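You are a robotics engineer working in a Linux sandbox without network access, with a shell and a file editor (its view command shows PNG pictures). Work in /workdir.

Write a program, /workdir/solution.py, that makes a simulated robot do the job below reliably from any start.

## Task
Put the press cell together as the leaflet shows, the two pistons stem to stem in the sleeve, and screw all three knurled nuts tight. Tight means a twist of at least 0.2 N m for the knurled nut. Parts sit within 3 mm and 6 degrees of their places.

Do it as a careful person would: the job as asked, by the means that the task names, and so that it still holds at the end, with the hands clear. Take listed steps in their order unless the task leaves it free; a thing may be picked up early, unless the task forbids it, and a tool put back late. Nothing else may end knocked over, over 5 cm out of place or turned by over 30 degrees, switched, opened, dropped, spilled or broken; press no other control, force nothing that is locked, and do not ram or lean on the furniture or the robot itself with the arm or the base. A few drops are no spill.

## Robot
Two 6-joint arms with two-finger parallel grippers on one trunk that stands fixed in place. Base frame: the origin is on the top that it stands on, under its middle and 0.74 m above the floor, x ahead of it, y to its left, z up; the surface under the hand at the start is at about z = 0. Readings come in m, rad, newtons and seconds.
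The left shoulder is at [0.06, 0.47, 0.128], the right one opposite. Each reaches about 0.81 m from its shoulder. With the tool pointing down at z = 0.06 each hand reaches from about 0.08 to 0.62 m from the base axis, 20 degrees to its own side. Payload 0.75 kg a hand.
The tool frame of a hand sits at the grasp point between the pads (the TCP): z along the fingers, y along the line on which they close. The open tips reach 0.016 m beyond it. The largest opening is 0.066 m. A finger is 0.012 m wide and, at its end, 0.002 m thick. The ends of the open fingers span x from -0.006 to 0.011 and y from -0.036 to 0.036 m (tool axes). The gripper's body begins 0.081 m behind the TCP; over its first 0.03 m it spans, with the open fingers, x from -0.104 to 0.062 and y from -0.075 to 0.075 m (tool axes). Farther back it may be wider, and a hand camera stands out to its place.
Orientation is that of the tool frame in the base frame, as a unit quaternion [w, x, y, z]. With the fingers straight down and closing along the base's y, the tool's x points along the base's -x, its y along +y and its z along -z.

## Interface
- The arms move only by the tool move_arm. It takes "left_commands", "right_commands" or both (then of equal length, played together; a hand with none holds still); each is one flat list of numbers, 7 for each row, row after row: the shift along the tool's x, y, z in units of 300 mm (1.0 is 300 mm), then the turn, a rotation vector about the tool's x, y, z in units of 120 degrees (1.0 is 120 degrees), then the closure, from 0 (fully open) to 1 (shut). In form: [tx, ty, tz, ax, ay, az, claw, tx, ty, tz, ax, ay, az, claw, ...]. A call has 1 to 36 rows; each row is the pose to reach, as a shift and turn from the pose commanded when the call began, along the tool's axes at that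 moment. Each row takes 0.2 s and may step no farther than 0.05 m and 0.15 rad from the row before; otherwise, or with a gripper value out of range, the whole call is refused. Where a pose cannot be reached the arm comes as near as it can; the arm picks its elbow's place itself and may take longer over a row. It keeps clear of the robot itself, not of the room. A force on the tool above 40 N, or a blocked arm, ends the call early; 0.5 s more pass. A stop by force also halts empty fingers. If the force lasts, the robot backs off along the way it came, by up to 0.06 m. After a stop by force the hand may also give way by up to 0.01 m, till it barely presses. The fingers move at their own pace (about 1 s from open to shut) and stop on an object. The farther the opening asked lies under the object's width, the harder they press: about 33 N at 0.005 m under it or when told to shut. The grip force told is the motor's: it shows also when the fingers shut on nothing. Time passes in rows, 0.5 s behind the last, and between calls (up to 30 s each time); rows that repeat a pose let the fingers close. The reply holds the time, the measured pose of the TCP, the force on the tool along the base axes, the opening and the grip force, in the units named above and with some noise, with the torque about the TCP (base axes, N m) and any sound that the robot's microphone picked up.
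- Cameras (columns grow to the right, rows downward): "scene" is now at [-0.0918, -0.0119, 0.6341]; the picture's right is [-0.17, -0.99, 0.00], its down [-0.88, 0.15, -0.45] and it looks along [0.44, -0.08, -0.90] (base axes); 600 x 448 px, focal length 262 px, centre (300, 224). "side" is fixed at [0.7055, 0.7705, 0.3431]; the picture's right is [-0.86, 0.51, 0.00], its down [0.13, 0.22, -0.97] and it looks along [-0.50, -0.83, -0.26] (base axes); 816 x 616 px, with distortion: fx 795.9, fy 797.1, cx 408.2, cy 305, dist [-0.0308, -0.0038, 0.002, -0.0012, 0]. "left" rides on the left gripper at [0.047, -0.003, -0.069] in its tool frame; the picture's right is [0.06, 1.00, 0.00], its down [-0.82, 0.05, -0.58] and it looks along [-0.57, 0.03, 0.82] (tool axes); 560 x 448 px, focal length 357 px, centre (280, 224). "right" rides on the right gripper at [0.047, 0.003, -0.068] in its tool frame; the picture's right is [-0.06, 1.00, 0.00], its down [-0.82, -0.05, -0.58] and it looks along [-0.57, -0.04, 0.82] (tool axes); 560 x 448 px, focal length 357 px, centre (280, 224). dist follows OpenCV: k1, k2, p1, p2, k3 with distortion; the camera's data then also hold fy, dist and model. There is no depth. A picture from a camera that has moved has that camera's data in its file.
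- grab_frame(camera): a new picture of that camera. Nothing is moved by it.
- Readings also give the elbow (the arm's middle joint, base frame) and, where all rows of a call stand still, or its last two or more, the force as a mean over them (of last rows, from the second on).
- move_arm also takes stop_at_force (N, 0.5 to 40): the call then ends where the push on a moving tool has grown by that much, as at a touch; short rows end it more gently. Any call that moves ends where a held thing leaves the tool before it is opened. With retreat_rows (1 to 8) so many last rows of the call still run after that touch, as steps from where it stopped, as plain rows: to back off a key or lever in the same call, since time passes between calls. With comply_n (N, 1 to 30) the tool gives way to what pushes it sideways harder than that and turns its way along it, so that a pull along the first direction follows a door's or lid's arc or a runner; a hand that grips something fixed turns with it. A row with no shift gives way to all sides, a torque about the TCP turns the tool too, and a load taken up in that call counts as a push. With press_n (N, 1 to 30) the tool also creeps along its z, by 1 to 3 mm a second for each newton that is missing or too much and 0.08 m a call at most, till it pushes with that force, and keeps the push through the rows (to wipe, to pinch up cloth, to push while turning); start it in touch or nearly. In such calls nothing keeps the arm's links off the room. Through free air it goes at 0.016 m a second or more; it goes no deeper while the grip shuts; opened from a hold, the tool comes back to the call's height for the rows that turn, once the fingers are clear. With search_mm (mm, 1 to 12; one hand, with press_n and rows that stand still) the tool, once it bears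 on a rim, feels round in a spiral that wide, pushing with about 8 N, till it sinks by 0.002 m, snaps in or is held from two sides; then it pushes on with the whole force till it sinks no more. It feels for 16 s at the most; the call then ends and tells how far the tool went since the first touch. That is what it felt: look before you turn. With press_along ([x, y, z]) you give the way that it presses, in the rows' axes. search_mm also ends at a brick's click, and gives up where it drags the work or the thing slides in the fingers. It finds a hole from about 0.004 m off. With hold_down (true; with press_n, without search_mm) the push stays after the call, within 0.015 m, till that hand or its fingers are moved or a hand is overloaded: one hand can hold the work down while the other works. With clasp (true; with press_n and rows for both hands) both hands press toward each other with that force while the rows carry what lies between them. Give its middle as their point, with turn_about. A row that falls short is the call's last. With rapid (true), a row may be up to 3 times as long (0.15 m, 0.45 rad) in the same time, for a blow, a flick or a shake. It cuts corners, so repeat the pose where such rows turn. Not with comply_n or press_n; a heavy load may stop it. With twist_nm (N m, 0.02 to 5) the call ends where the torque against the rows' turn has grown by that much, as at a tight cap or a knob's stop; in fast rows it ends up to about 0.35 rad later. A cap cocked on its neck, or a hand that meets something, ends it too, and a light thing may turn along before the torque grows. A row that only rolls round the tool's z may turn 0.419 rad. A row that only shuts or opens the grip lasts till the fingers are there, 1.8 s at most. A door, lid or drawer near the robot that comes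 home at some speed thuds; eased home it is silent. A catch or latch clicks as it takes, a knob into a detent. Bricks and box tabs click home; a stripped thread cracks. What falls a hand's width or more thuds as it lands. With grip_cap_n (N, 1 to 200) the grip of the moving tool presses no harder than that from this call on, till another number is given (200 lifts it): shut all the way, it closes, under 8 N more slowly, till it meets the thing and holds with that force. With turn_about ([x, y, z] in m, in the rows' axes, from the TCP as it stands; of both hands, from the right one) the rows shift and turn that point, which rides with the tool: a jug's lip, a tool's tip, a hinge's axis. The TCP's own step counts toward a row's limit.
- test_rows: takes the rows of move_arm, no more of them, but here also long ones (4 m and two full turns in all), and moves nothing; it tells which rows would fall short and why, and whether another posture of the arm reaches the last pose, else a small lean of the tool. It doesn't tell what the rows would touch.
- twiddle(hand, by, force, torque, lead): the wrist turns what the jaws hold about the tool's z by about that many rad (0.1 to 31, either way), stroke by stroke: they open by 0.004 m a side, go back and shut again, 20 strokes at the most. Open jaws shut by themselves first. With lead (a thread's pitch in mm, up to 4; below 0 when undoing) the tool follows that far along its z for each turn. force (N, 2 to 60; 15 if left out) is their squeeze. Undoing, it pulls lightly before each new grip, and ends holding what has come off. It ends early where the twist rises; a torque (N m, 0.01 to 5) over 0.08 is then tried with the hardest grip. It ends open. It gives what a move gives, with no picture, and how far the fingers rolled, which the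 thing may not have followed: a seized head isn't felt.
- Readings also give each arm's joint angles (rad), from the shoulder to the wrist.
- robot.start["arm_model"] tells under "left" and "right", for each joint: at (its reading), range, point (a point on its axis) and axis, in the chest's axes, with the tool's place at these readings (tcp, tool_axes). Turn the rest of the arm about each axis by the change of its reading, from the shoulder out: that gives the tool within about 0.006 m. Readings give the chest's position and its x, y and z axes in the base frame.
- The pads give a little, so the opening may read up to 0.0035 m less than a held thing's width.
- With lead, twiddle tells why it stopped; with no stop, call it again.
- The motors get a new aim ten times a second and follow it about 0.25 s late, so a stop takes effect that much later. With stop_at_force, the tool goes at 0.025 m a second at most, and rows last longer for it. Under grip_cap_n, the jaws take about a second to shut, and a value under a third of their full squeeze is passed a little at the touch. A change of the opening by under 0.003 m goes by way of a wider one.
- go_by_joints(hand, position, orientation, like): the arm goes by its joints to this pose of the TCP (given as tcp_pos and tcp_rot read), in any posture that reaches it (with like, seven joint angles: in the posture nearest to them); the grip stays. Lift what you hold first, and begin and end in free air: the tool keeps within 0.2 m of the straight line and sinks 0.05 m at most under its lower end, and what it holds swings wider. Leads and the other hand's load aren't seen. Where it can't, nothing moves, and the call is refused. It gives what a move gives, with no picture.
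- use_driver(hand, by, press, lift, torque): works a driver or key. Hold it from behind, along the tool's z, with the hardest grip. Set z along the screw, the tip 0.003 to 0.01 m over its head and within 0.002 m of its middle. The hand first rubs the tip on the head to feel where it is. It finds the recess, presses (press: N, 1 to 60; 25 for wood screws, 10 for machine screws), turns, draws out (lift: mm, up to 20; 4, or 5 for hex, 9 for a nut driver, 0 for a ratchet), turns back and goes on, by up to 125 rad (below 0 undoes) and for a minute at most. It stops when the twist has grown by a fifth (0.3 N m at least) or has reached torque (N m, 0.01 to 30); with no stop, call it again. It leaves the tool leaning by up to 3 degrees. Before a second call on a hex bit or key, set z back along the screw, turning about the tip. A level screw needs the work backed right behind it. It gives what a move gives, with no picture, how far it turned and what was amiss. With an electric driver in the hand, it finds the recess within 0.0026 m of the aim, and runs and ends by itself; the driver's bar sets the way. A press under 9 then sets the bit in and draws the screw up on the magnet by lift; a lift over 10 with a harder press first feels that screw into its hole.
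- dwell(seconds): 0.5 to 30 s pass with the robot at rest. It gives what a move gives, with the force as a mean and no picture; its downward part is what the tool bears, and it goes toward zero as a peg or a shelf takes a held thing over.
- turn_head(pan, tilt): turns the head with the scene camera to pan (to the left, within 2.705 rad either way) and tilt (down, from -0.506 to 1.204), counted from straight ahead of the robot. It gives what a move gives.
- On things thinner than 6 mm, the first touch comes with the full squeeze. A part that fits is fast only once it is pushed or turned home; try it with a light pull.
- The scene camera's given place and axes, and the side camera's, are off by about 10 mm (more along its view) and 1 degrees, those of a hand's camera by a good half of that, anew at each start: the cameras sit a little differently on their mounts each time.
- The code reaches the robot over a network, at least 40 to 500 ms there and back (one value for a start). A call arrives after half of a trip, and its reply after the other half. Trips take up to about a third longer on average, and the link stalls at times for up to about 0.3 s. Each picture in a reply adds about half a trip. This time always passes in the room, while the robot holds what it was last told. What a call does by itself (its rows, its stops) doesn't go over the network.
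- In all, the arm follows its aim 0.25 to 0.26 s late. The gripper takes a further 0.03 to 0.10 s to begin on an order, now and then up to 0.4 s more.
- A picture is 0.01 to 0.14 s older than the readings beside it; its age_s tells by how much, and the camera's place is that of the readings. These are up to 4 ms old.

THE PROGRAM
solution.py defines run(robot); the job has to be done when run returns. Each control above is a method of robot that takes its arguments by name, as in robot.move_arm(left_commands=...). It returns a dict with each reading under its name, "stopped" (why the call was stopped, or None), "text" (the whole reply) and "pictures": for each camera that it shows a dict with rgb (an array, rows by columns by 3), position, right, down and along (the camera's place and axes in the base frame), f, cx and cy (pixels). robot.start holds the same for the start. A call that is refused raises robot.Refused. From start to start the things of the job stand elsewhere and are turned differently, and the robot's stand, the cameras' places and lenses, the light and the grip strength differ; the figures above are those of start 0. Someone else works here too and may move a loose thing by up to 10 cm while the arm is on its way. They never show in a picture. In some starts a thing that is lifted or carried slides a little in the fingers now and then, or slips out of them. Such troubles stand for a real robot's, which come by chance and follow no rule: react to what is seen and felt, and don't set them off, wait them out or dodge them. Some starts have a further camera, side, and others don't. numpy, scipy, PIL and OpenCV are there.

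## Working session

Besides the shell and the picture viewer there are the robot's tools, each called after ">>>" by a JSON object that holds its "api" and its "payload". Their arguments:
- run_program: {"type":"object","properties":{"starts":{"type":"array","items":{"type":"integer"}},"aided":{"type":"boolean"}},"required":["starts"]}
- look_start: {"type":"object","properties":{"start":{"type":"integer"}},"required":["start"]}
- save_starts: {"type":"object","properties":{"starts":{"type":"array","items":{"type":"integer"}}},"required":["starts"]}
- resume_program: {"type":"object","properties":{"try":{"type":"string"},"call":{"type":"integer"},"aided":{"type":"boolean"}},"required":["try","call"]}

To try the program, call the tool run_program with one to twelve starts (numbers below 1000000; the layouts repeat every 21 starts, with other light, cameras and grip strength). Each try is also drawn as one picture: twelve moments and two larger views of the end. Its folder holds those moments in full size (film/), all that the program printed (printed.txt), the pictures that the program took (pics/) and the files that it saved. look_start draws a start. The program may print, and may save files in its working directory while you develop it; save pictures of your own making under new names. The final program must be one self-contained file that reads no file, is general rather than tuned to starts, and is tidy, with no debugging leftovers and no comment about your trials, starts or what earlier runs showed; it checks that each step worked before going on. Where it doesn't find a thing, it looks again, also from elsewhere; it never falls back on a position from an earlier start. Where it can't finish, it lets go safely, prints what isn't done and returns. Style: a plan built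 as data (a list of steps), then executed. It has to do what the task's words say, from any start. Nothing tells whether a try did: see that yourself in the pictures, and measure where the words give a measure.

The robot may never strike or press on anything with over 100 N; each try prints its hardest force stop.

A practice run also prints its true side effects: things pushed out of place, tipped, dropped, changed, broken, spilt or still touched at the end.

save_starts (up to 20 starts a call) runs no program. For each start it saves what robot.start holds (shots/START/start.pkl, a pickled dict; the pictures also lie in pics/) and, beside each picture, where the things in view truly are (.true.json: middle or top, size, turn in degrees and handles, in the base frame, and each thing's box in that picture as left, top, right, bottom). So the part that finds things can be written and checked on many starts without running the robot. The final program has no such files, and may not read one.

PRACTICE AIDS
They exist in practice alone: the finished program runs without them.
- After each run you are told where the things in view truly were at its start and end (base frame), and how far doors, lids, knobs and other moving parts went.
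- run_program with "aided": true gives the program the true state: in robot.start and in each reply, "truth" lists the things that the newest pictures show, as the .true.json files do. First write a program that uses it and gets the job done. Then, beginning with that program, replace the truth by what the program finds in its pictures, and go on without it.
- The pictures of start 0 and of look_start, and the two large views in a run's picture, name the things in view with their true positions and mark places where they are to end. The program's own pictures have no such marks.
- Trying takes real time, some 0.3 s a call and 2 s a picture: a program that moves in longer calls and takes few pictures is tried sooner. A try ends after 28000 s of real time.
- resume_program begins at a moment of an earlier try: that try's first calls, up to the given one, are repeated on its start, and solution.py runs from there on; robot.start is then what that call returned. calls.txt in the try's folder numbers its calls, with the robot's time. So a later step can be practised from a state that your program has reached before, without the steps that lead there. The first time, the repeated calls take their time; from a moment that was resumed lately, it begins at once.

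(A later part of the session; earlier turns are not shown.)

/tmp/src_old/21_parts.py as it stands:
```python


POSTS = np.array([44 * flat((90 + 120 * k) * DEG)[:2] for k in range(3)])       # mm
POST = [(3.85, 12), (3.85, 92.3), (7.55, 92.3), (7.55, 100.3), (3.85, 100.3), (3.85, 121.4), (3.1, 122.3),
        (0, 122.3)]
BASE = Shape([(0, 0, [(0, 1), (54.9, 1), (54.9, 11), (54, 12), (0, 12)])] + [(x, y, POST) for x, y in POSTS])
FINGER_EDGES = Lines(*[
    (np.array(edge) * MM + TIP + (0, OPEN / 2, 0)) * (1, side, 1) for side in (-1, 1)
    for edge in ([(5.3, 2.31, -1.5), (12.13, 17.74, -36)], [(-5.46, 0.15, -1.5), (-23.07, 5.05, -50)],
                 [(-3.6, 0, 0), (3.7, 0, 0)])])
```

View /workdir/v/a.png

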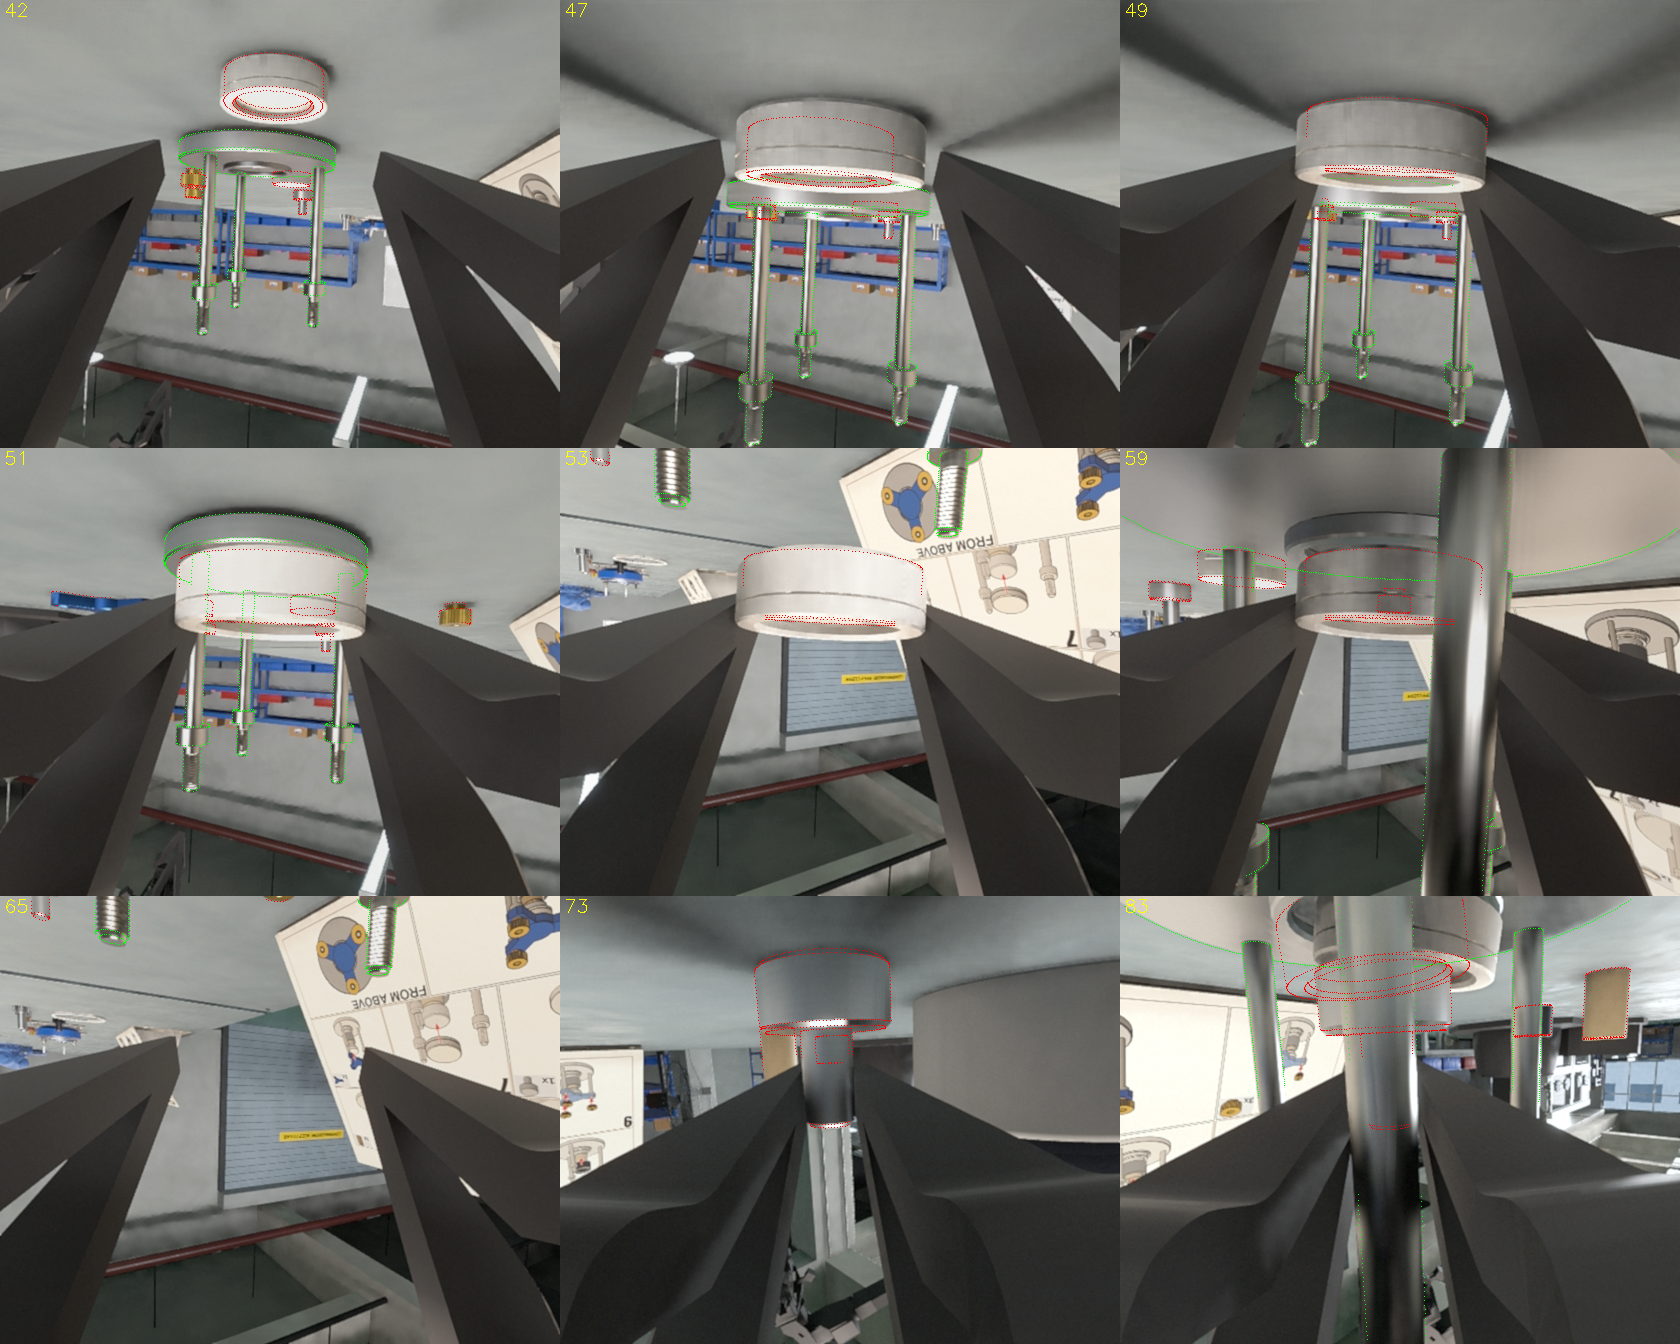

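```bash
cd /workdir && wc -l src/* dev/* && cat mk.sh && cat src/00_head.py src/10_kin.py
```

```text
     88 src/00_head.py
    117 src/10_kin.py
     87 src/20_shapes.py
     60 src/21_parts.py
    127 src/30_room.py
    126 src/40_vision.py
     64 src/50_calib.py
    133 src/60_arm.py
     81 src/65_grips.py
    115 src/70_bench.py
     89 src/80_handling.py
     27 dev/acc.py
     40 dev/bot1.py
   2556 dev/cal.pkl
   2647 dev/cal2.pkl
      5 dev/cal3.pkl
    213 dev/calviews.pkl
     13 dev/dv.py
     18 dev/e1.py
     25 dev/e2.py
     31 dev/e3.py
     10 dev/e4.py
     29 dev/e5.py
      8 dev/e6.py
     16 dev/e7.py
     19 dev/lay.py
     72 dev/lib0.py
      6 dev/mod.py
     15 dev/mont.py
      6 dev/plot.py
     21 dev/rv.py
     12 dev/t1.py
     11 dev/t10.py
     36 dev/t11.py
     13 dev/t12.py
     20 dev/t13.py
     20 dev/t14.py
      5 dev/t15.py
     30 dev/t16.py
     24 dev/t17.py
     25 dev/t18.py
      8 dev/t19.py
     12 dev/t2.py
     11 dev/t20.py
     18 dev/t21.py
     13 dev/t22.py
     24 dev/t3.py
     21 dev/t4.py
     22 dev/t5.py
     33 dev/t6.py
      7 dev/t7.py
     16 dev/t8.py
     19 dev/t9.py
     54 dev/tail.py
    125 dev/vis0.py
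     16 dev/zoom.py
   7459 total
#!/bin/bash
cd /workdir; cat src/[0-9]*.py dev/tail.py "$@" > solution.py; python3 -m py_compile solution.py
"""Assemble the press cell as the leaflet shows and screw its three nuts tight."""
import functools
import itertools
from collections import namedtuple

import cv2
import numpy as np
from scipy.optimize import least_squares
from scipy.spatial.transform import Rotation

MM = 0.001
DEG = np.pi / 180
UP = np.array([0.0, 0.0, 1.0])
norm = np.linalg.norm


class Trouble(Exception):
    """A step did not work; the message tells what was seen or felt."""


# ---------------------------------------------------------------- poses

def turn(axis, angle):
    """Rotation matrices about axis 0, 1 or 2, for one angle or an array of them."""
    c, s = np.cos(angle), np.sin(angle)
    i, j = (axis + 1) % 3, (axis + 2) % 3
    R = np.zeros(np.shape(angle) + (3, 3))
    R[..., axis, axis] = 1
    R[..., i, i], R[..., i, j], R[..., j, i], R[..., j, j] = c, -s, s, c
    return R


def pose(R=np.eye(3), p=(0.0, 0.0, 0.0)):
    T = np.zeros(np.broadcast_shapes(np.shape(R)[:-2], np.shape(p)[:-1]) + (4, 4))
    T[..., :3, :3], T[..., :3, 3], T[..., 3, 3] = R, p, 1
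    return T


def inv(T):
    R = np.swapaxes(T[..., :3, :3], -1, -2)
    return pose(R, -(R @ T[..., :3, 3:])[..., 0])


def shifted(T, by):
    return pose(p=by) @ T


def apply(T, points):
    return points @ np.swapaxes(T[..., :3, :3], -1, -2) + T[..., None, :3, 3]


def point(T, p):
    return T[..., :3, :3] @ np.asarray(p, float) + T[..., :3, 3]


def rotvec(R):
    return Rotation.from_matrix(R).as_rotvec()


def rotmat(v):
    return Rotation.from_rotvec(v).as_matrix()


def to_six(T):
    return np.concatenate([T[..., :3, 3], rotvec(T[..., :3, :3])], -1)


def from_six(x):
    return pose(rotmat(x[..., 3:]), x[..., :3])


def wrap(angle, period=2 * np.pi):
    return (angle + period / 2) % period - period / 2


def heading(v):
    return np.arctan2(v[1], v[0])


def flat(angle):
    return np.array([np.cos(angle), np.sin(angle), 0.0])


def swing(a, b):
    """The smallest rotation that takes direction a to direction b."""
    axis = np.cross(a, b)
    return rotmat(axis / (norm(axis) + 1e-12) * np.arctan2(norm(axis), np.dot(a, b)))


# ---------------------------------------------------------------- the robot's build

SIDE = {'left': 1.0, 'right': -1.0}
UPPER_ARM, ELBOW_BEND, FOREARM, HAND = 0.30585, 0.19595, 0.3, 0.1997
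LOW = np.array([-3.054, -1.815, 0.035, -3.054, -1.832, -3.054])
HIGH = np.array([3.054, 1.221, 3.106, 3.054, 2.199, 3.054])
WRIST_TO_TOOL = turn(1, np.pi / 2)
OPEN = 0.066
TIP = np.array([3.0, 0.0, 16.5]) * MM       # middle of the finger ends, tool frame


class Build:
    """An arm's geometry: the pose of its shoulder, and the true angles where its joints read zero."""

    def __init__(self, side, root=None, zeros=np.zeros(6)):
        self.sign, self.zeros = -SIDE[side], zeros
        self.root = pose(p=[0.06, 0.47 * SIDE[side], 0.128]) if root is None else root

    def chain(self, q):
        """Points on the six joint axes, the axes and the tool pose, for joint readings q (..., 6)."""
        q, s = np.moveaxis(q + self.zeros, -1, 0), self.sign
        waist = self.root[:3, :3] @ turn(2, s * q[0])
        fore = waist @ turn(1, q[1] + q[2] - np.pi / 2)
        rolled = fore @ turn(0, s * q[3])
        R = rolled @ turn(1, q[4]) @ turn(0, s * q[5]) @ WRIST_TO_TOOL
        elbow = self.root[:3, 3] + (waist @ turn(1, q[1] + ELBOW_BEND))[..., 2] * UPPER_ARM
        wrist = elbow + fore[..., 0] * FOREARM
        shoulder = np.broadcast_to(self.root[:3, 3], elbow.shape)
        points = np.stack([shoulder, shoulder, elbow, wrist, wrist, wrist], -2)
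        axes = np.stack([s * waist[..., 2], waist[..., 1], waist[..., 1],
                         s * fore[..., 0], rolled[..., 1], s * R[..., 2]], -2)
        return points, axes, pose(R, wrist + R[..., 2] * HAND)

    def tool(self, q):
        return self.chain(q)[2]

    def joints(self, T, branch):
        """Joint readings for tool poses T with the wrist bent down (branch 1) or up (-1); nan if too far."""
        T, s = inv(self.root) @ T, self.sign
        w = T[..., :3, 3] - T[..., :3, 2] * HAND
        out, far = np.hypot(w[..., 0], w[..., 1]), norm(w, axis=-1)
        with np.errstate(invalid='ignore'):
            at_root = np.arccos((UPPER_ARM**2 + far**2 - FOREARM**2) / (2 * UPPER_ARM * far))
            at_elbow = np.arccos((UPPER_ARM**2 + FOREARM**2 - far**2) / (2 * UPPER_ARM * FOREARM))
        waist = np.arctan2(w[..., 1], w[..., 0])
        lift = np.arctan2(out, w[..., 2]) - at_root - ELBOW_BEND
        bend = np.pi - at_elbow + ELBOW_BEND
        M = turn(1, np.pi / 2 - lift - bend) @ turn(2, -waist) @ T[..., :3, :3] @ WRIST_TO_TOOL.T
        return np.stack([s * waist, lift, bend,
                         s * np.arctan2(branch * M[..., 1, 0], -branch * M[..., 2, 0]),
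                         branch * np.arccos(np.clip(M[..., 0, 0], -1, 1)),
                         s * np.arctan2(branch * M[..., 0, 1], branch * M[..., 0, 2])], -1) - self.zeros

    def joints_near(self, T, q):
        """The joint readings for T that lie nearest to q."""
        steps = wrap(np.array([self.joints(T, branch) for branch in (1, -1)]) - q)
        step = steps[np.argmin(norm(steps, axis=1))]
        bend = q[4] + step[4] + self.zeros[4]
        if abs(bend) < 0.03:                # straight wrist: only the sum of the two rolls counts
            step[3:] = 0, step[4] + bend * (np.cos(step[3]) - 1), wrap(step[3] + step[5])
        return q + step

    def weight_torques(self, q):
        """The torques (N m) that the arm's own weight puts on its joints."""
        points, axes, T = self.chain(q)
        root, elbow, wrist = points[..., 0, :], points[..., 2, :], points[..., 3, :]
        masses = [(0.8, root + 0.7 * (elbow - root), 2), (0.85, elbow + 0.62 * (wrist - elbow), 3),
                  (0.25, point(T, [0, 0, -0.13]), 5), (0.6, point(T, [-0.025, 0, -0.09]), 6)]
        return sum((np.cross(at[..., None, :] - points, -9.81 * kg * UP) * axes).sum(-1)
                   * (np.arange(6) < joints) for kg, at, joints in masses)


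def joint_room(q):
    return np.nan_to_num(np.minimum(q - LOW, HIGH - q).min(-1), nan=-1.0)


def skin(sections, gap=6.0):
    """Points on a body given by rectangular sections (x0, x1, y0, y1, mm behind the finger ends)."""
    def span(a, b, length):
        return np.linspace(a, b, int(np.ceil(length / gap)) + 1)

    sections, points = np.array(sections, float), []
    for a, b in zip(sections, sections[1:]):
        for x0, x1, y0, y1, back in span(a, b, np.abs(b - a).max()):
            points += [(x, y, -back) for x in span(x0, x1, x1 - x0) for y in span(y0, y1, y1 - y0)
                       if x in (x0, x1) or y in (y0, y1) or back == sections[0, 4]]
    return np.unique(points, axis=0) * MM + TIP * UP


FINGER = skin([(-2, 8, 0, 2, 0), (-20, 20, 5, 24.5, 50), (-27, 27, 7, 26, 66), (-20, 20, 8, 26.5, 90)], 5.0)
PALM = np.vstack([
    skin([(-17, 19, -75, 75, 91), (-17, 19, -75, 75, 115)], 7.0),                       # rail
    skin([(-32, 32, -60, 60, 108), (-32, 32, -60, 60, 115)], 8.0),                      # back plate
    skin([(-39, -24, -15, 15, 103), (-39, -24, -15, 15, 120)]),                         # motor
    skin([(-104, -39, -24, 24, 113), (-116, -39, -24, 24, 140), (-80, -39, -24, 24, 156)], 8.0),
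    skin([(17, 40, -3, 3, 99), (17, 40, -3, 3, 105)]),                                  # camera stalk
    skin([(52, 56, -9, 9, 90), (39, 62, -9, 9, 100), (48, 52, -9, 9, 111)])])           # camera
HAND_BALLS = np.array([                                                                 # x, y, z, radius
    (0, -60, -87, 27), (0, 60, -87, 27), (0, -25, -87, 36), (0, 25, -87, 36), (50, 0, -84, 16),
    (-88, 0, -117, 36), (-45, 0, -110, 30), (-8, 0, -125, 36), (-8, 0, -160, 42)]) * MM
FINGER_BALLS = np.array([(3, 3, 8, 11), (2, 8, -10, 17), (0, 14, -32, 25), (0, 17, -55, 31)]) * MM


def both_fingers(finger, width):
    one = finger + np.eye(finger.shape[1])[1] * width / 2
    return np.vstack([one, one * (1 - 2 * np.eye(finger.shape[1])[1])])


@functools.lru_cache
def hand_patches(width):
    """The hand's outline in small patches of points, with the centre and radius of each patch."""
    points = np.vstack([PALM, both_fingers(FINGER, width)])
    cell = np.unique(points // (22 * MM), axis=0, return_inverse=True)[1].ravel()
    patches = np.array([np.resize(points[cell == k], (np.bincount(cell).max(), 3)) for k in range(cell.max() + 1)])
    centres = (patches.min(1) + patches.max(1)) / 2
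    return patches, centres, norm(patches - centres[:, None], axis=2).max(1)
```

```bash
cd /workdir && cat src/20_shapes.py src/21_parts.py src/30_room.py
```

```text
# ---------------------------------------------------------------- the parts' shapes

class Shape:
    """Turned bodies with upright axes, and perhaps one flat plate, given in mm.

    A turned body is (x, y, profile); the profile lists (radius, z) with the solid on its left.
    """

    def __init__(self, bodies, outline=None):
        self.walls = np.array([(x, y, *a, *b) for x, y, profile in bodies
                               for a, b in zip(profile, profile[1:])], float) * MM
        self.outline = None if outline is None else np.array(outline) * MM
        self.height = self.walls[:, 5].max()
        rims = np.unique(np.vstack([self.walls[:, :4], self.walls[:, [0, 1, 4, 5]]]), axis=0)
        self.rims = rims[rims[:, 2] > 0]
        self.cloud = self.creases(4 * MM)[0]
        self.radius = norm(self.cloud[:, :2], axis=1).max()

    def creases(self, gap):
        """Points on all sharp edges, and the edges' directions there."""
        points, along = [], []
        for x, y, r, z in self.rims:
            a = np.linspace(0, 2 * np.pi, max(8, int(2 * np.pi * r / gap)), endpoint=False)
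            points.append(np.c_[x + r * np.cos(a), y + r * np.sin(a), z + 0 * a])
            along.append(np.c_[-np.sin(a), np.cos(a), 0 * a])
        if self.outline is not None:
            for z in (0, self.height):
                corners = np.c_[self.outline, np.full(len(self.outline), z)]
                line = polyline(np.vstack([corners, corners[:1]]), gap)
                points.append(line[0])
                along.append(line[1])
        return np.vstack(points), np.vstack(along)

    def edges(self, eye, gap):
        """The edges that show from the eye: creases and the flanks of round walls."""
        lines = [self.creases(gap)]
        for x, y, r, foot, r_top, top in self.walls:
            far = np.hypot(eye[0] - x, eye[1] - y)
            if r == r_top and top > foot and far > 1.1 * r:
                for a in heading(eye[:2] - (x, y)) + np.arccos(r / far) * np.array([-1, 1]):
                    lines.append(polyline(np.array([(x, y, foot), (x, y, top)]) + r * flat(a), gap))
        points, along = (np.vstack(column) for column in zip(*lines))
        shown = ~self.hides(points, eye)
        if self.outline is not None:
            facing = (np.cross(along, UP) * (eye - points)).sum(1) > 0
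            in_hole = norm(points[:, None, :2] - self.rims[:, :2], axis=2).min(1) < 7 * MM
            shown &= (points[:, 2] > self.height / 2) | (facing & ~in_hole)
        return points[shown], along[shown]

    def hides(self, points, eye):
        """Whether a turned body stands between each point and the eye."""
        x, y, r0, z0, r1, z1 = self.walls.T
        length = np.hypot(r1 - r0, z1 - z0)
        a, b = (z1 - z0) / length, (r0 - r1) / length
        ray = (eye - points) / norm(eye - points, axis=1, keepdims=True)
        ox, oy, oz, (vx, vy, vz) = points[:, :1] - x, points[:, 1:2] - y, points[:, 2:] - z0, ray.T[..., None]
        c0, c1 = a * r0 - b * oz, -b * vz
        square = a * a * (vx * vx + vy * vy) - c1 * c1 + 1e-15
        half = a * a * (ox * vx + oy * vy) - c0 * c1
        root = np.sqrt(np.maximum(half * half - square * (a * a * (ox * ox + oy * oy) - c0 * c0), 0))
        t = np.stack([-half - root, root - half]) / square
        dr, dz = np.hypot(ox + t * vx, oy + t * vy) - r0, oz + t * vz
        run = a * dz - b * dr
        return ((t > 0.3 * MM) & (t < norm(eye - points, axis=1, keepdims=True))
                & (np.abs(a * dr + b * dz) < 1e-6) & (run > 0) & (run < length)).any((0, 2))


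def polyline(corners, gap):
    """Evenly spread points on a chain of straight lines, and the lines' directions there."""
    points, along = [], []
    for a, b in zip(corners, corners[1:]):
        count = max(1, int(norm(b - a) / gap))
        points.append(a + (np.arange(count)[:, None] + 0.5) / count * (b - a))
        along.append(np.tile((b - a) / norm(b - a), (count, 1)))
    return np.vstack(points), np.vstack(along)


class Lines:
    """A thing known by some straight edges that always show."""

    def __init__(self, *chains):
        self.chains = [np.array(corners, float) for corners in chains]

    def edges(self, eye, gap):
        return tuple(np.vstack(column) for column in zip(*(polyline(c, gap) for c in self.chains)))



def turned(*profile):
    return Shape([(0, 0, profile)])


def tube(bore, r, top):
    return turned((bore + 1.25, 0), (r - 0.5, 0), (r, 0.6), (r, top - 0.6), (r - 0.5, top), (bore + 1.25, top),
                  (bore, top - 1.4), (bore, 1.4), (bore + 1.25, 0))


POSTS = np.array([44 * flat((90 + 120 * k) * DEG)[:2] for k in range(3)])       # mm
POST = [(3.85, 14), (3.85, 94.3), (7.55, 94.3), (7.55, 102.3), (3.85, 102.3), (3.85, 123.4), (3.1, 124.3),
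        (0, 124.3)]
PLATE_THIRD = [(50, -10.6), (54.6, -6), (54.6, 6), (50, 10.6)] + [
    21 * flat(a * DEG)[:2] for a in np.linspace(30.3, 89.7, 6)]
BASE = Shape([(0, 0, [(0, 3), (54.9, 3), (54.9, 13), (54, 14), (0, 14)])] + [(x, y, POST) for x, y in POSTS])
SHAPES = {
    'cup': turned((0, 0), (20, 0), (20, 11.8), (16.35, 12), (15.3, 10.9), (15.3, 8), (0, 8)),
    'piston': turned((0, 0), (14.1, 0), (15, 1), (15, 13), (14.1, 14), (6, 14), (6, 35), (5.1, 36), (0, 36)),
    'sleeve': tube(6.2, 12, 40),
    'jacket': tube(12.3, 19, 30),
    'nut': turned((0, 0), (8, 0), (8, 6), (12.8, 6), (12.8, 18), (4.55, 18), (0, 7)),
    'plate': Shape([(x, y, [(6, 12), (0, 0)]) for x, y in POSTS],
                   [turn(2, heading(post))[:2, :2] @ corner for post in POSTS for corner in PLATE_THIRD]),
}
FINGER_EDGES = Lines(*[
    (np.array(edge) * MM + TIP + (0, OPEN / 2, 0)) * (1, side, 1) for side in (-1, 1)
    for edge in ([(5.3, 2.31, -1.5), (12.13, 17.74, -36)], [(-5.46, 0.15, -1.5), (-23.07, 5.05, -50)],
                 [(-3.6, 0, 0), (3.7, 0, 0)])])


def upside_down(kind):
    return pose(turn(1, np.pi), SHAPES[kind].height * UP)


def symmetries(kind):
    """Moves that bring a part onto itself."""
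    spins = pose(turn(2, np.arange(0, 360, 120 if kind == 'plate' else 6) * DEG))
    return np.vstack([spins, spins @ upside_down(kind)]) if kind in ('sleeve', 'jacket') else spins


def drums_round(shape, at):
    """Upright drums (x, y, radius, foot, top) that contain a shape."""
    if shape.outline is None and abs(at[2, 2]) > 0.995:
        return [(*point(at, (x, y, z0))[:2], r, *sorted(point(at, (x, y, z))[2] for z in (z0 - MM, z1 + MM)))
                for x, y, r, z0, r1, z1 in shape.walls if r == r1 and z1 > z0]
    cloud, middle = apply(at, shape.cloud), point(at, shape.height / 2 * UP)[:2]
    return [(*middle, norm(cloud[:, :2] - middle, axis=1).max(), cloud[:, 2].min(), cloud[:, 2].max())]


class Part:
    def __init__(self, kind, at):
        self.kind, self.pose = kind, at
        self.shape = SHAPES[kind]
        self.seated = False

    @property
    def middle(self):
        return point(self.pose, self.shape.height / 2 * UP)

# ---------------------------------------------------------------- obstacles and ways round them

MAST = np.array([0.0, 0.0, 0.08]), np.array([-0.165, 0.0, 0.67])
FIXTURES = [(0, 0, 0.052, 0, 0.066), (0, 0, 0.037, 0, 0.102), (-0.15, 0, 0.11, 0.59, 0.76)] + [
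    (x, y, r, 0, top) for y in (-0.47, 0.47)                    # upright drums: x, y, radius, foot, top
    for x, r, top in ((0.06, 0.11, 0.008), (0.06, 0.072, 0.085), (0.06, 0.055, 0.18),
                      (-0.03, 0.055, 0.065), (-0.09, 0.06, 0.065))]
LEAFLET_HALF_WIDTH, LEAFLET_DEPTH, LEAFLET_HEIGHT, LEAFLET_SLOPE = 0.21, 0.193, 0.265, 62 * DEG
AMPLE = 12 * MM                                                 # a gap that needs no second thought


def rod_distance(points, a, b):
    share = ((points - a) * (b - a)).sum(-1, keepdims=True) / ((b - a)**2).sum(-1, keepdims=True)
    return norm(points - a - np.clip(share, 0, 1) * (b - a), axis=-1)


def drum_distance(points, drums):
    """Distance from points (..., 3) to drums (..., 5)."""
    out = np.sqrt((points[..., 0] - drums[..., 0])**2 + (points[..., 1] - drums[..., 1])**2) - drums[..., 2]
    over = np.maximum(points[..., 2] - drums[..., 4], drums[..., 3] - points[..., 2])
    return np.sqrt(np.maximum(out, 0)**2 + np.maximum(over, 0)**2) + np.minimum(np.maximum(out, over), 0)


def leaflet_distance(points, leaflet):
    """Distance to the leaflet's stand; its frame is at the middle of the lower edge, y to the back."""
    x, y, z = np.moveaxis(apply(inv(leaflet), points), -1, 0)
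    faces = np.stack([np.abs(x) - LEAFLET_HALF_WIDTH, y - LEAFLET_DEPTH,
                      np.maximum(z * np.cos(LEAFLET_SLOPE) - y * np.sin(LEAFLET_SLOPE),
                                 z - LEAFLET_HEIGHT)])
    return norm(np.maximum(faces, 0), axis=0) + np.minimum(faces.max(0), 0)


class Room:
    """What one arm has to keep clear of."""

    def __init__(self, build, drums, leaflet, other_chain):
        self.build, self.leaflet = build, leaflet
        self.drums = np.array(FIXTURES + drums)
        self.tall_drums = np.array([drum for drum in FIXTURES[:3] + drums if drum[4] > 0.06])
        points, _, T = other_chain
        self.rods = [(*MAST, 0.03), (points[0], points[2], 0.08), (points[2], points[3], 0.07),
                     (points[3], point(T, [0, 0, -0.07]), 0.13)]

    def robot_distance(self, points):
        gaps = [rod_distance(points, a, b) - r for a, b, r in self.rods]
        if self.leaflet is not None:
            gaps.append(leaflet_distance(points, self.leaflet) - 0.008)
        return np.min(gaps, 0)

    def link_gap(self, q):
        """Least gap (m) of the links, and between the hand and its own arm."""
        points, _, T = self.build.chain(q)
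        root, elbow, wrist = (points[..., k, None, :] for k in (0, 2, 3))
        upper, fore = np.linspace(0.45, 1, 5)[:, None], np.linspace(0.14, 1, 7)[:, None]
        centres = np.concatenate([root + upper * (elbow - root), elbow + fore * (wrist - elbow)], -2)
        radii = np.r_[[0.06] * 5, [0.045] * 7]
        gaps = [self.robot_distance(centres), centres[..., 2] - 0.02,
                drum_distance(centres[..., None, :], self.tall_drums).min(-1)]
        hand = apply(T, HAND_BALLS[:-2, :3])
        own = np.minimum(rod_distance(hand, root, elbow) - 0.04, rod_distance(hand, elbow, wrist) - 0.03)
        return np.minimum((np.min(gaps, 0) - radii).min(-1), (own - HAND_BALLS[:-2, 3]).min(-1))

    def ball_gap(self, T, balls, floor=0.0):
        """Least gap of balls (x, y, z, radius) that ride with the tool at poses T."""
        centres = apply(T, balls[:, :3])
        gaps = [self.robot_distance(centres), centres[..., 2] - floor,
                drum_distance(centres[..., None, :], self.drums).min(-1)]
        return (np.min(gaps, 0) - balls[:, 3]).min(-1)

    def hand_gap(self, T, width):
        """The gap of the hand's true outline at each pose T, up to AMPLE; the finger ends get 4 mm more."""
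        patches, centres, radii = hand_patches(round(width, 3))
        grace = 4 * MM * (patches[..., 2] > 0)
        drums = self.drums[drum_distance(T[:, None, :3, 3], self.drums).min(0) < 0.17]
        centres, gaps = apply(T, centres), np.minimum(AMPLE, self.ball_gap(T, HAND_BALLS[-2:]))
        i, j, k = np.nonzero(drum_distance(centres[..., None, :], drums) - radii[:, None] < AMPLE)
        np.minimum.at(gaps, i, (drum_distance(apply(T[i], patches[j]), drums[k, None]) + grace[j]).min(1))
        i, j = np.nonzero(np.minimum(self.robot_distance(centres), centres[..., 2]) - radii < AMPLE)
        points = apply(T[i], patches[j])
        np.minimum.at(gaps, i, (np.minimum(self.robot_distance(points), points[..., 2]) + grace[j]).min(1))
        return gaps

    def way(self, start, goal, balls):
        """Joint postures from start to goal whose straight connections are clear, or None."""
        def gap(q):
            return np.minimum(self.link_gap(q), self.ball_gap(self.build.tool(q), balls, floor=0.03))

        def clear(a, b):
            q = np.linspace(a, b, int(np.abs((b - a) * lever).sum() / 0.015) + 2)
            return (gap(q) >= needed(q)).all()

        def needed(q):                      # near either end, no more room than that end has
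            away = norm((q[:, None] - ends) * lever, axis=-1)
            return np.minimum(0.02, (end_gaps - 0.003 + 0.25 * away).min(-1))

        lever = np.array([0.5, 0.5, 0.4, 0.2, 0.2, 0.1])
        ends = np.array([start, goal])
        end_gaps = gap(ends)
        if clear(start, goal):
            return [start, goal]
        rng = np.random.default_rng(0)
        for spread in (0.12, 0.3, 0.7):
            share = np.clip(rng.uniform(-0.3, 1.3, (150, 1)) + rng.normal(0, spread, (150, 6)), 0, 1)
            nodes = start + share * (goal - start) + spread * rng.normal(
                [0, -1, -1, 0, 1, 0], [0.5, 1.5, 1.5, 0.5, 1.5, 0.5], (150, 6))
            nodes = np.vstack([ends, nodes[(gap(nodes) >= needed(nodes)) & (joint_room(nodes) > 0.1)]])
            length = norm((nodes[:, None] - nodes) * lever, axis=-1) + 0.03
            cost, before = np.full(length.shape, np.inf), {0: None}
            cost[0, 1:] = length[0, 1:]
            for _ in range(1200):
                i, j = np.unravel_index(np.argmin(cost + 1.5 * length[1]), cost.shape)
                so_far, cost[i, j] = cost[i, j], np.inf
                if np.isinf(so_far):
                    break
                if not clear(nodes[i], nodes[j]):
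                    continue
                before[j] = i
                if j == 1:
                    route = [1]
                    while before[route[0]] is not None:
                        route.insert(0, before[route[0]])
                    return list(nodes[route])
                cost[j] = so_far + length[j]
                cost[:, list(before)] = np.inf
        return None
```

```bash
cd /workdir && cat src/40_vision.py src/50_calib.py
```

```text
# ---------------------------------------------------------------- measuring in pictures

Fit = namedtuple('Fit', 'pose score weight')    # weight: inverse covariance in the thing's own axes


class Picture:
    """A camera picture together with the camera's pose, as well as that is known."""

    def __init__(self, data):
        self.rgb = np.asarray(data['rgb'])
        self.focal, self.centre = data['f'], np.array([data['cx'], data['cy']]) - 0.5
        axes = np.array([data['right'], data['down'], data['along']]).T
        self.camera = pose(Rotation.from_matrix(axes).as_matrix(), data['position'])
        self.tone = cv2.GaussianBlur(np.sqrt(self.rgb.astype(np.float32) + 10) * 16, (0, 0), 0.7)
        self.grain = max(0.35, float(np.median(np.abs(self.tone[::3, 2:] - self.tone[::3, :-2]))) * 0.6)
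        self.covered = np.zeros(self.rgb.shape[:2], np.uint8)
        self.solids = []                        # (shape, pose) of things that may stand in the way

    def pixels(self, points):
        seen = apply(inv(self.camera), points)
        return seen[..., :2] / np.maximum(seen[..., 2:], 1e-3) * self.focal + self.centre

    def ground(self, pixel, height=0.0):
        """Where the ray of a pixel meets a level plane."""
        ray = self.camera[:3, :3] @ np.append((pixel - self.centre) / self.focal, 1)
        return self.camera[:3, 3] + ray * (height - self.camera[2, 3]) / min(ray[2], -1e-3)

    def scale(self, at):
        """Pixels to the metre at a place."""
        return self.focal / max(0.05, point(inv(self.camera), at)[2])

    def cover(self, points, rim=4):
        """Leave out of all measuring what lies within the hull of these points."""
        points = points[apply(inv(self.camera), points)[:, 2] > 5 * MM]
        if len(points):
            hull = cv2.convexHull(self.pixels(points).round().astype(np.int32))
            cv2.fillConvexPoly(self.covered, hull, 1)
            cv2.polylines(self.covered, [hull], True, 1, 2 * rim)

    def shows(self, pixels):
        height, width = self.covered.shape
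        x, y = np.clip(pixels, 0, (width - 1, height - 1)).round().astype(int).T
        return (x > 2) & (y > 2) & (x < width - 3) & (y < height - 3) & (self.covered[y, x] == 0)

    def outline(self, shape, T, spacing=2.5):
        """The edge points of a shape at pose T that show, their pixels and the normals there."""
        eye = self.camera[:3, 3]
        points, along = shape.edges(point(inv(T), eye), spacing / self.scale(T[:3, 3]))
        placed = apply(T, points)
        pixels = self.pixels(placed)
        tangent = self.pixels(apply(T, points + along * 1e-4)) - pixels
        shown = self.shows(pixels) & (norm(tangent, axis=1) > 2e-5 * self.scale(T[:3, 3]))
        for solid, at in self.solids:
            shown[shown] = ~solid.hides(apply(inv(at), placed[shown]), point(inv(at), eye))
        normals = tangent[shown] @ [[0, 1], [-1, 0]] / norm(tangent[shown], axis=1, keepdims=True)
        return points[shown], pixels[shown], normals

    def steps(self, pixels, normals, reach):
        """Offsets along the normals at which the colour steps, and how clearly (0 to 1)."""
        offsets = np.arange(-reach - 1, reach + 1.1, 0.5)
        profile = 0
        for aside in (-1, 0, 1):
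            at = (pixels + aside * normals @ [[0, 1], [-1, 0]])[:, None] + offsets[:, None] * normals[:, None]
            profile = profile + cv2.remap(self.tone, at.astype(np.float32), None, cv2.INTER_CUBIC,
                                          borderMode=cv2.BORDER_REPLICATE) / 3
        slope = np.sqrt(((profile[:, 2:] - profile[:, :-2])**2).mean(2))
        a, b, c = slope[:, :-2], slope[:, 1:-1], slope[:, 2:]
        peak = (b > a) & (b >= c)
        return (offsets[2:-2] + peak * 0.25 * (a - c) / np.minimum(a - 2 * b + c, -1e-6),
                peak * b**3 / (b**3 + (3.5 * self.grain)**3))

    def fit(self, shape, T, spread, frame=None, widths=(2.5, 1.5, 1.0, 0.7), start=None):
        """Lay a shape onto the picture's edges.

        T is where it is expected and spread how far off that may be: three shifts and three turns
        in the given frame, or else in the shape's own. widths are the search widths (px).
        """
        about = pose() if frame is None else inv(T) @ frame
        expected, T = T @ about, (T if start is None else start) @ about
        prior = np.diag(1 / np.square(spread))
        score, weight = 0.0, np.zeros((6, 6))
        for width in widths:
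            points, pixels, normals = self.outline(shape, T @ inv(about))
            if len(points) < 8:
                return Fit(expected @ inv(about), 0.0, np.zeros((6, 6)))
            points = apply(inv(about), points)
            offsets, clear = self.steps(pixels, normals, int(2.5 * width + 1.5))
            for _ in range(4):
                miss = offsets - ((self.pixels(apply(T, points)) - pixels) * normals).sum(1)[:, None]
                pull = clear * np.exp(-0.5 * (miss / width)**2)
                total = pull.sum(1)
                trust = total / (total + 0.3) / max(width, 1.0)**2
                relative = inv(self.camera) @ T
                seen = apply(relative, points)
                change = (np.c_[normals, -(normals * seen[:, :2]).sum(1) / seen[:, 2]]
                          * self.focal / seen[:, 2:]) @ relative[:3, :3]
                J = np.c_[change, np.cross(points, change)]
                weight = J.T @ (J * trust[:, None])
                T = T @ from_six(np.linalg.solve(weight + prior, J.T @ (
                    trust * (pull * miss).sum(1) / (total + 1e-9)) - prior @ to_six(inv(expected) @ T)))
            score = pull.max(1).mean()
        return Fit(T @ inv(about), score, weight)

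    def search(self, shape, poses, reach):
        """Try each pose at all shifts within reach (m) across the view; the best score and its pose."""
        blur = float(np.clip(self.scale(poses[0][:3, 3]) * 0.7 * MM, 0.6, 2.0))
        gx, gy = (cv2.Sobel(self.tone, -1, *order) / 8 for order in ((1, 0), (0, 1)))
        field = np.dstack([(gx * gx - gy * gy).mean(2), (2 * gx * gy).mean(2)])
        field *= ((self.covered == 0) / (norm(field, axis=2) + (3 * self.grain)**2))[..., None]
        r = int(min(reach * self.scale(poses[0][:3, 3]), 110)) + 1
        field = np.pad(cv2.GaussianBlur(field, (0, 0), blur).transpose(2, 0, 1), ((0, 0), (r, r), (r, r)))
        best = (-1.0, poses[0])
        for T in poses:
            points, pixels, normals = self.outline(shape, T, 2.5 * blur)
            votes = np.zeros((2 * r + 1, 2 * r + 1), np.float32)
            for (x, y), (a, b) in zip(pixels.round().astype(int).tolist(), normals.tolist()):
                patch = field[:, y:y + 2 * r + 1, x:x + 2 * r + 1]
                votes += patch[0] * (a * a - b * b) + patch[1] * (2 * a * b)
            _, top, _, at = cv2.minMaxLoc(votes / (len(points) + 5))
            if len(points) and top > best[0]:
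                middle = point(T, points.mean(0))
                moved = self.ground(self.pixels(middle[None])[0] + at - r, middle[2])
                best = (top, shifted(T, moved - middle))
        return best



# ---------------------------------------------------------------- where a hand truly is

class Calibration:
    """An arm's true geometry, learnt from views of the base and of its own fingers.

    The unknowns are the camera's seat on the hand (6), the joints' zeros (6) and the height and
    tilt of the arm's foot (3).
    """

    SPREAD = np.r_[np.array([5, 5, 10]) * MM, np.array([0.6] * 3 + [0.7, 0.5, 0.5, 2.5, 1.6, 1.5]) * DEG,
                   1 * MM, 0.4 * DEG, 0.4 * DEG]
    NOISE = np.r_[[0.3 * MM] * 3, [0.1 * DEG] * 3]

    def __init__(self, side, told_mount):
        self.side, self.told_mount = side, told_mount
        self.build, self.mount = Build(side), told_mount
        self.fingers = None                     # tool pose in the camera's frame, and its weight
        self.views = []                         # joint readings, base pose in the camera's frame, weight

    def whitener(self, fit, noise):
        scatter = np.linalg.inv(fit.weight + np.eye(6)) + np.diag(np.square(noise))
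        return np.linalg.cholesky(np.linalg.inv(scatter)).T

    def see_fingers(self, frames):
        """Find the open fingers, which stay dark and in place while the rest of the view changes."""
        mean = np.mean([frame['rgb'] for frame in frames], 0)
        bright = cv2.threshold((16 * np.sqrt(mean.mean(2))).astype(np.uint8), 0, 255, cv2.THRESH_OTSU)[1]
        picture, shadow = (Picture({**frames[0], 'rgb': rgb}) for rgb in (mean, np.dstack([bright] * 3)))
        tool = pose(turn(1, np.pi))
        picture.camera = shadow.camera = tool @ self.told_mount
        starts = [shadow.search(FINGER_EDGES, [shifted(tool, dz * MM * UP)], 18 * MM)[1]
                  for dz in range(-24, 25, 6)]
        rough = max((shadow.fit(FINGER_EDGES, tool, self.SPREAD[:6], widths=(10, 7, 4, 2.5, 1.5), start=start)
                     for start in starts), key=lambda fit: fit.score)
        fit = picture.fit(FINGER_EDGES, tool, self.SPREAD[:6], start=rough.pose)
        if fit.score > 0.8:
            self.fingers = inv(picture.camera) @ fit.pose, self.whitener(fit, self.NOISE / 2)
        return fit.score

    def see_base(self, q, picture, fit):
        self.views.append((q, inv(picture.camera) @ fit.pose, self.whitener(fit, self.NOISE)))

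    def solve(self, base):
        """Fit the unknowns to all views; the base's pose and each view's miss in standard deviations."""
        q, seen, whiten = (np.array(column) for column in zip(*self.views))

        def unpack(x):
            x = x * np.r_[self.SPREAD, 0.05, 0.05, 1.0]
            return (Build(self.side, Build(self.side).root @ from_six(np.r_[0, 0, x[12:15], 0]), x[6:12]),
                    shifted(self.told_mount, x[:3]) @ pose(rotmat(x[3:6])),
                    shifted(base, [*x[15:17], 0]) @ pose(turn(2, x[17])))

        def misses(x):
            build, mount, at = unpack(x)
            rows = [(whiten @ to_six(inv(build.tool(q) @ mount @ seen) @ at)[..., None]).ravel(), x]
            if self.fingers:
                rows.append(self.fingers[1] @ to_six(inv(mount @ self.fingers[0])))
            return np.concatenate(rows)

        result = least_squares(misses, np.zeros(18), loss='soft_l1', f_scale=2.0, ftol=1e-5)
        self.build, self.mount, base = unpack(result.x)
        return base, norm(result.fun[:6 * len(q)].reshape(-1, 6), axis=1)
```

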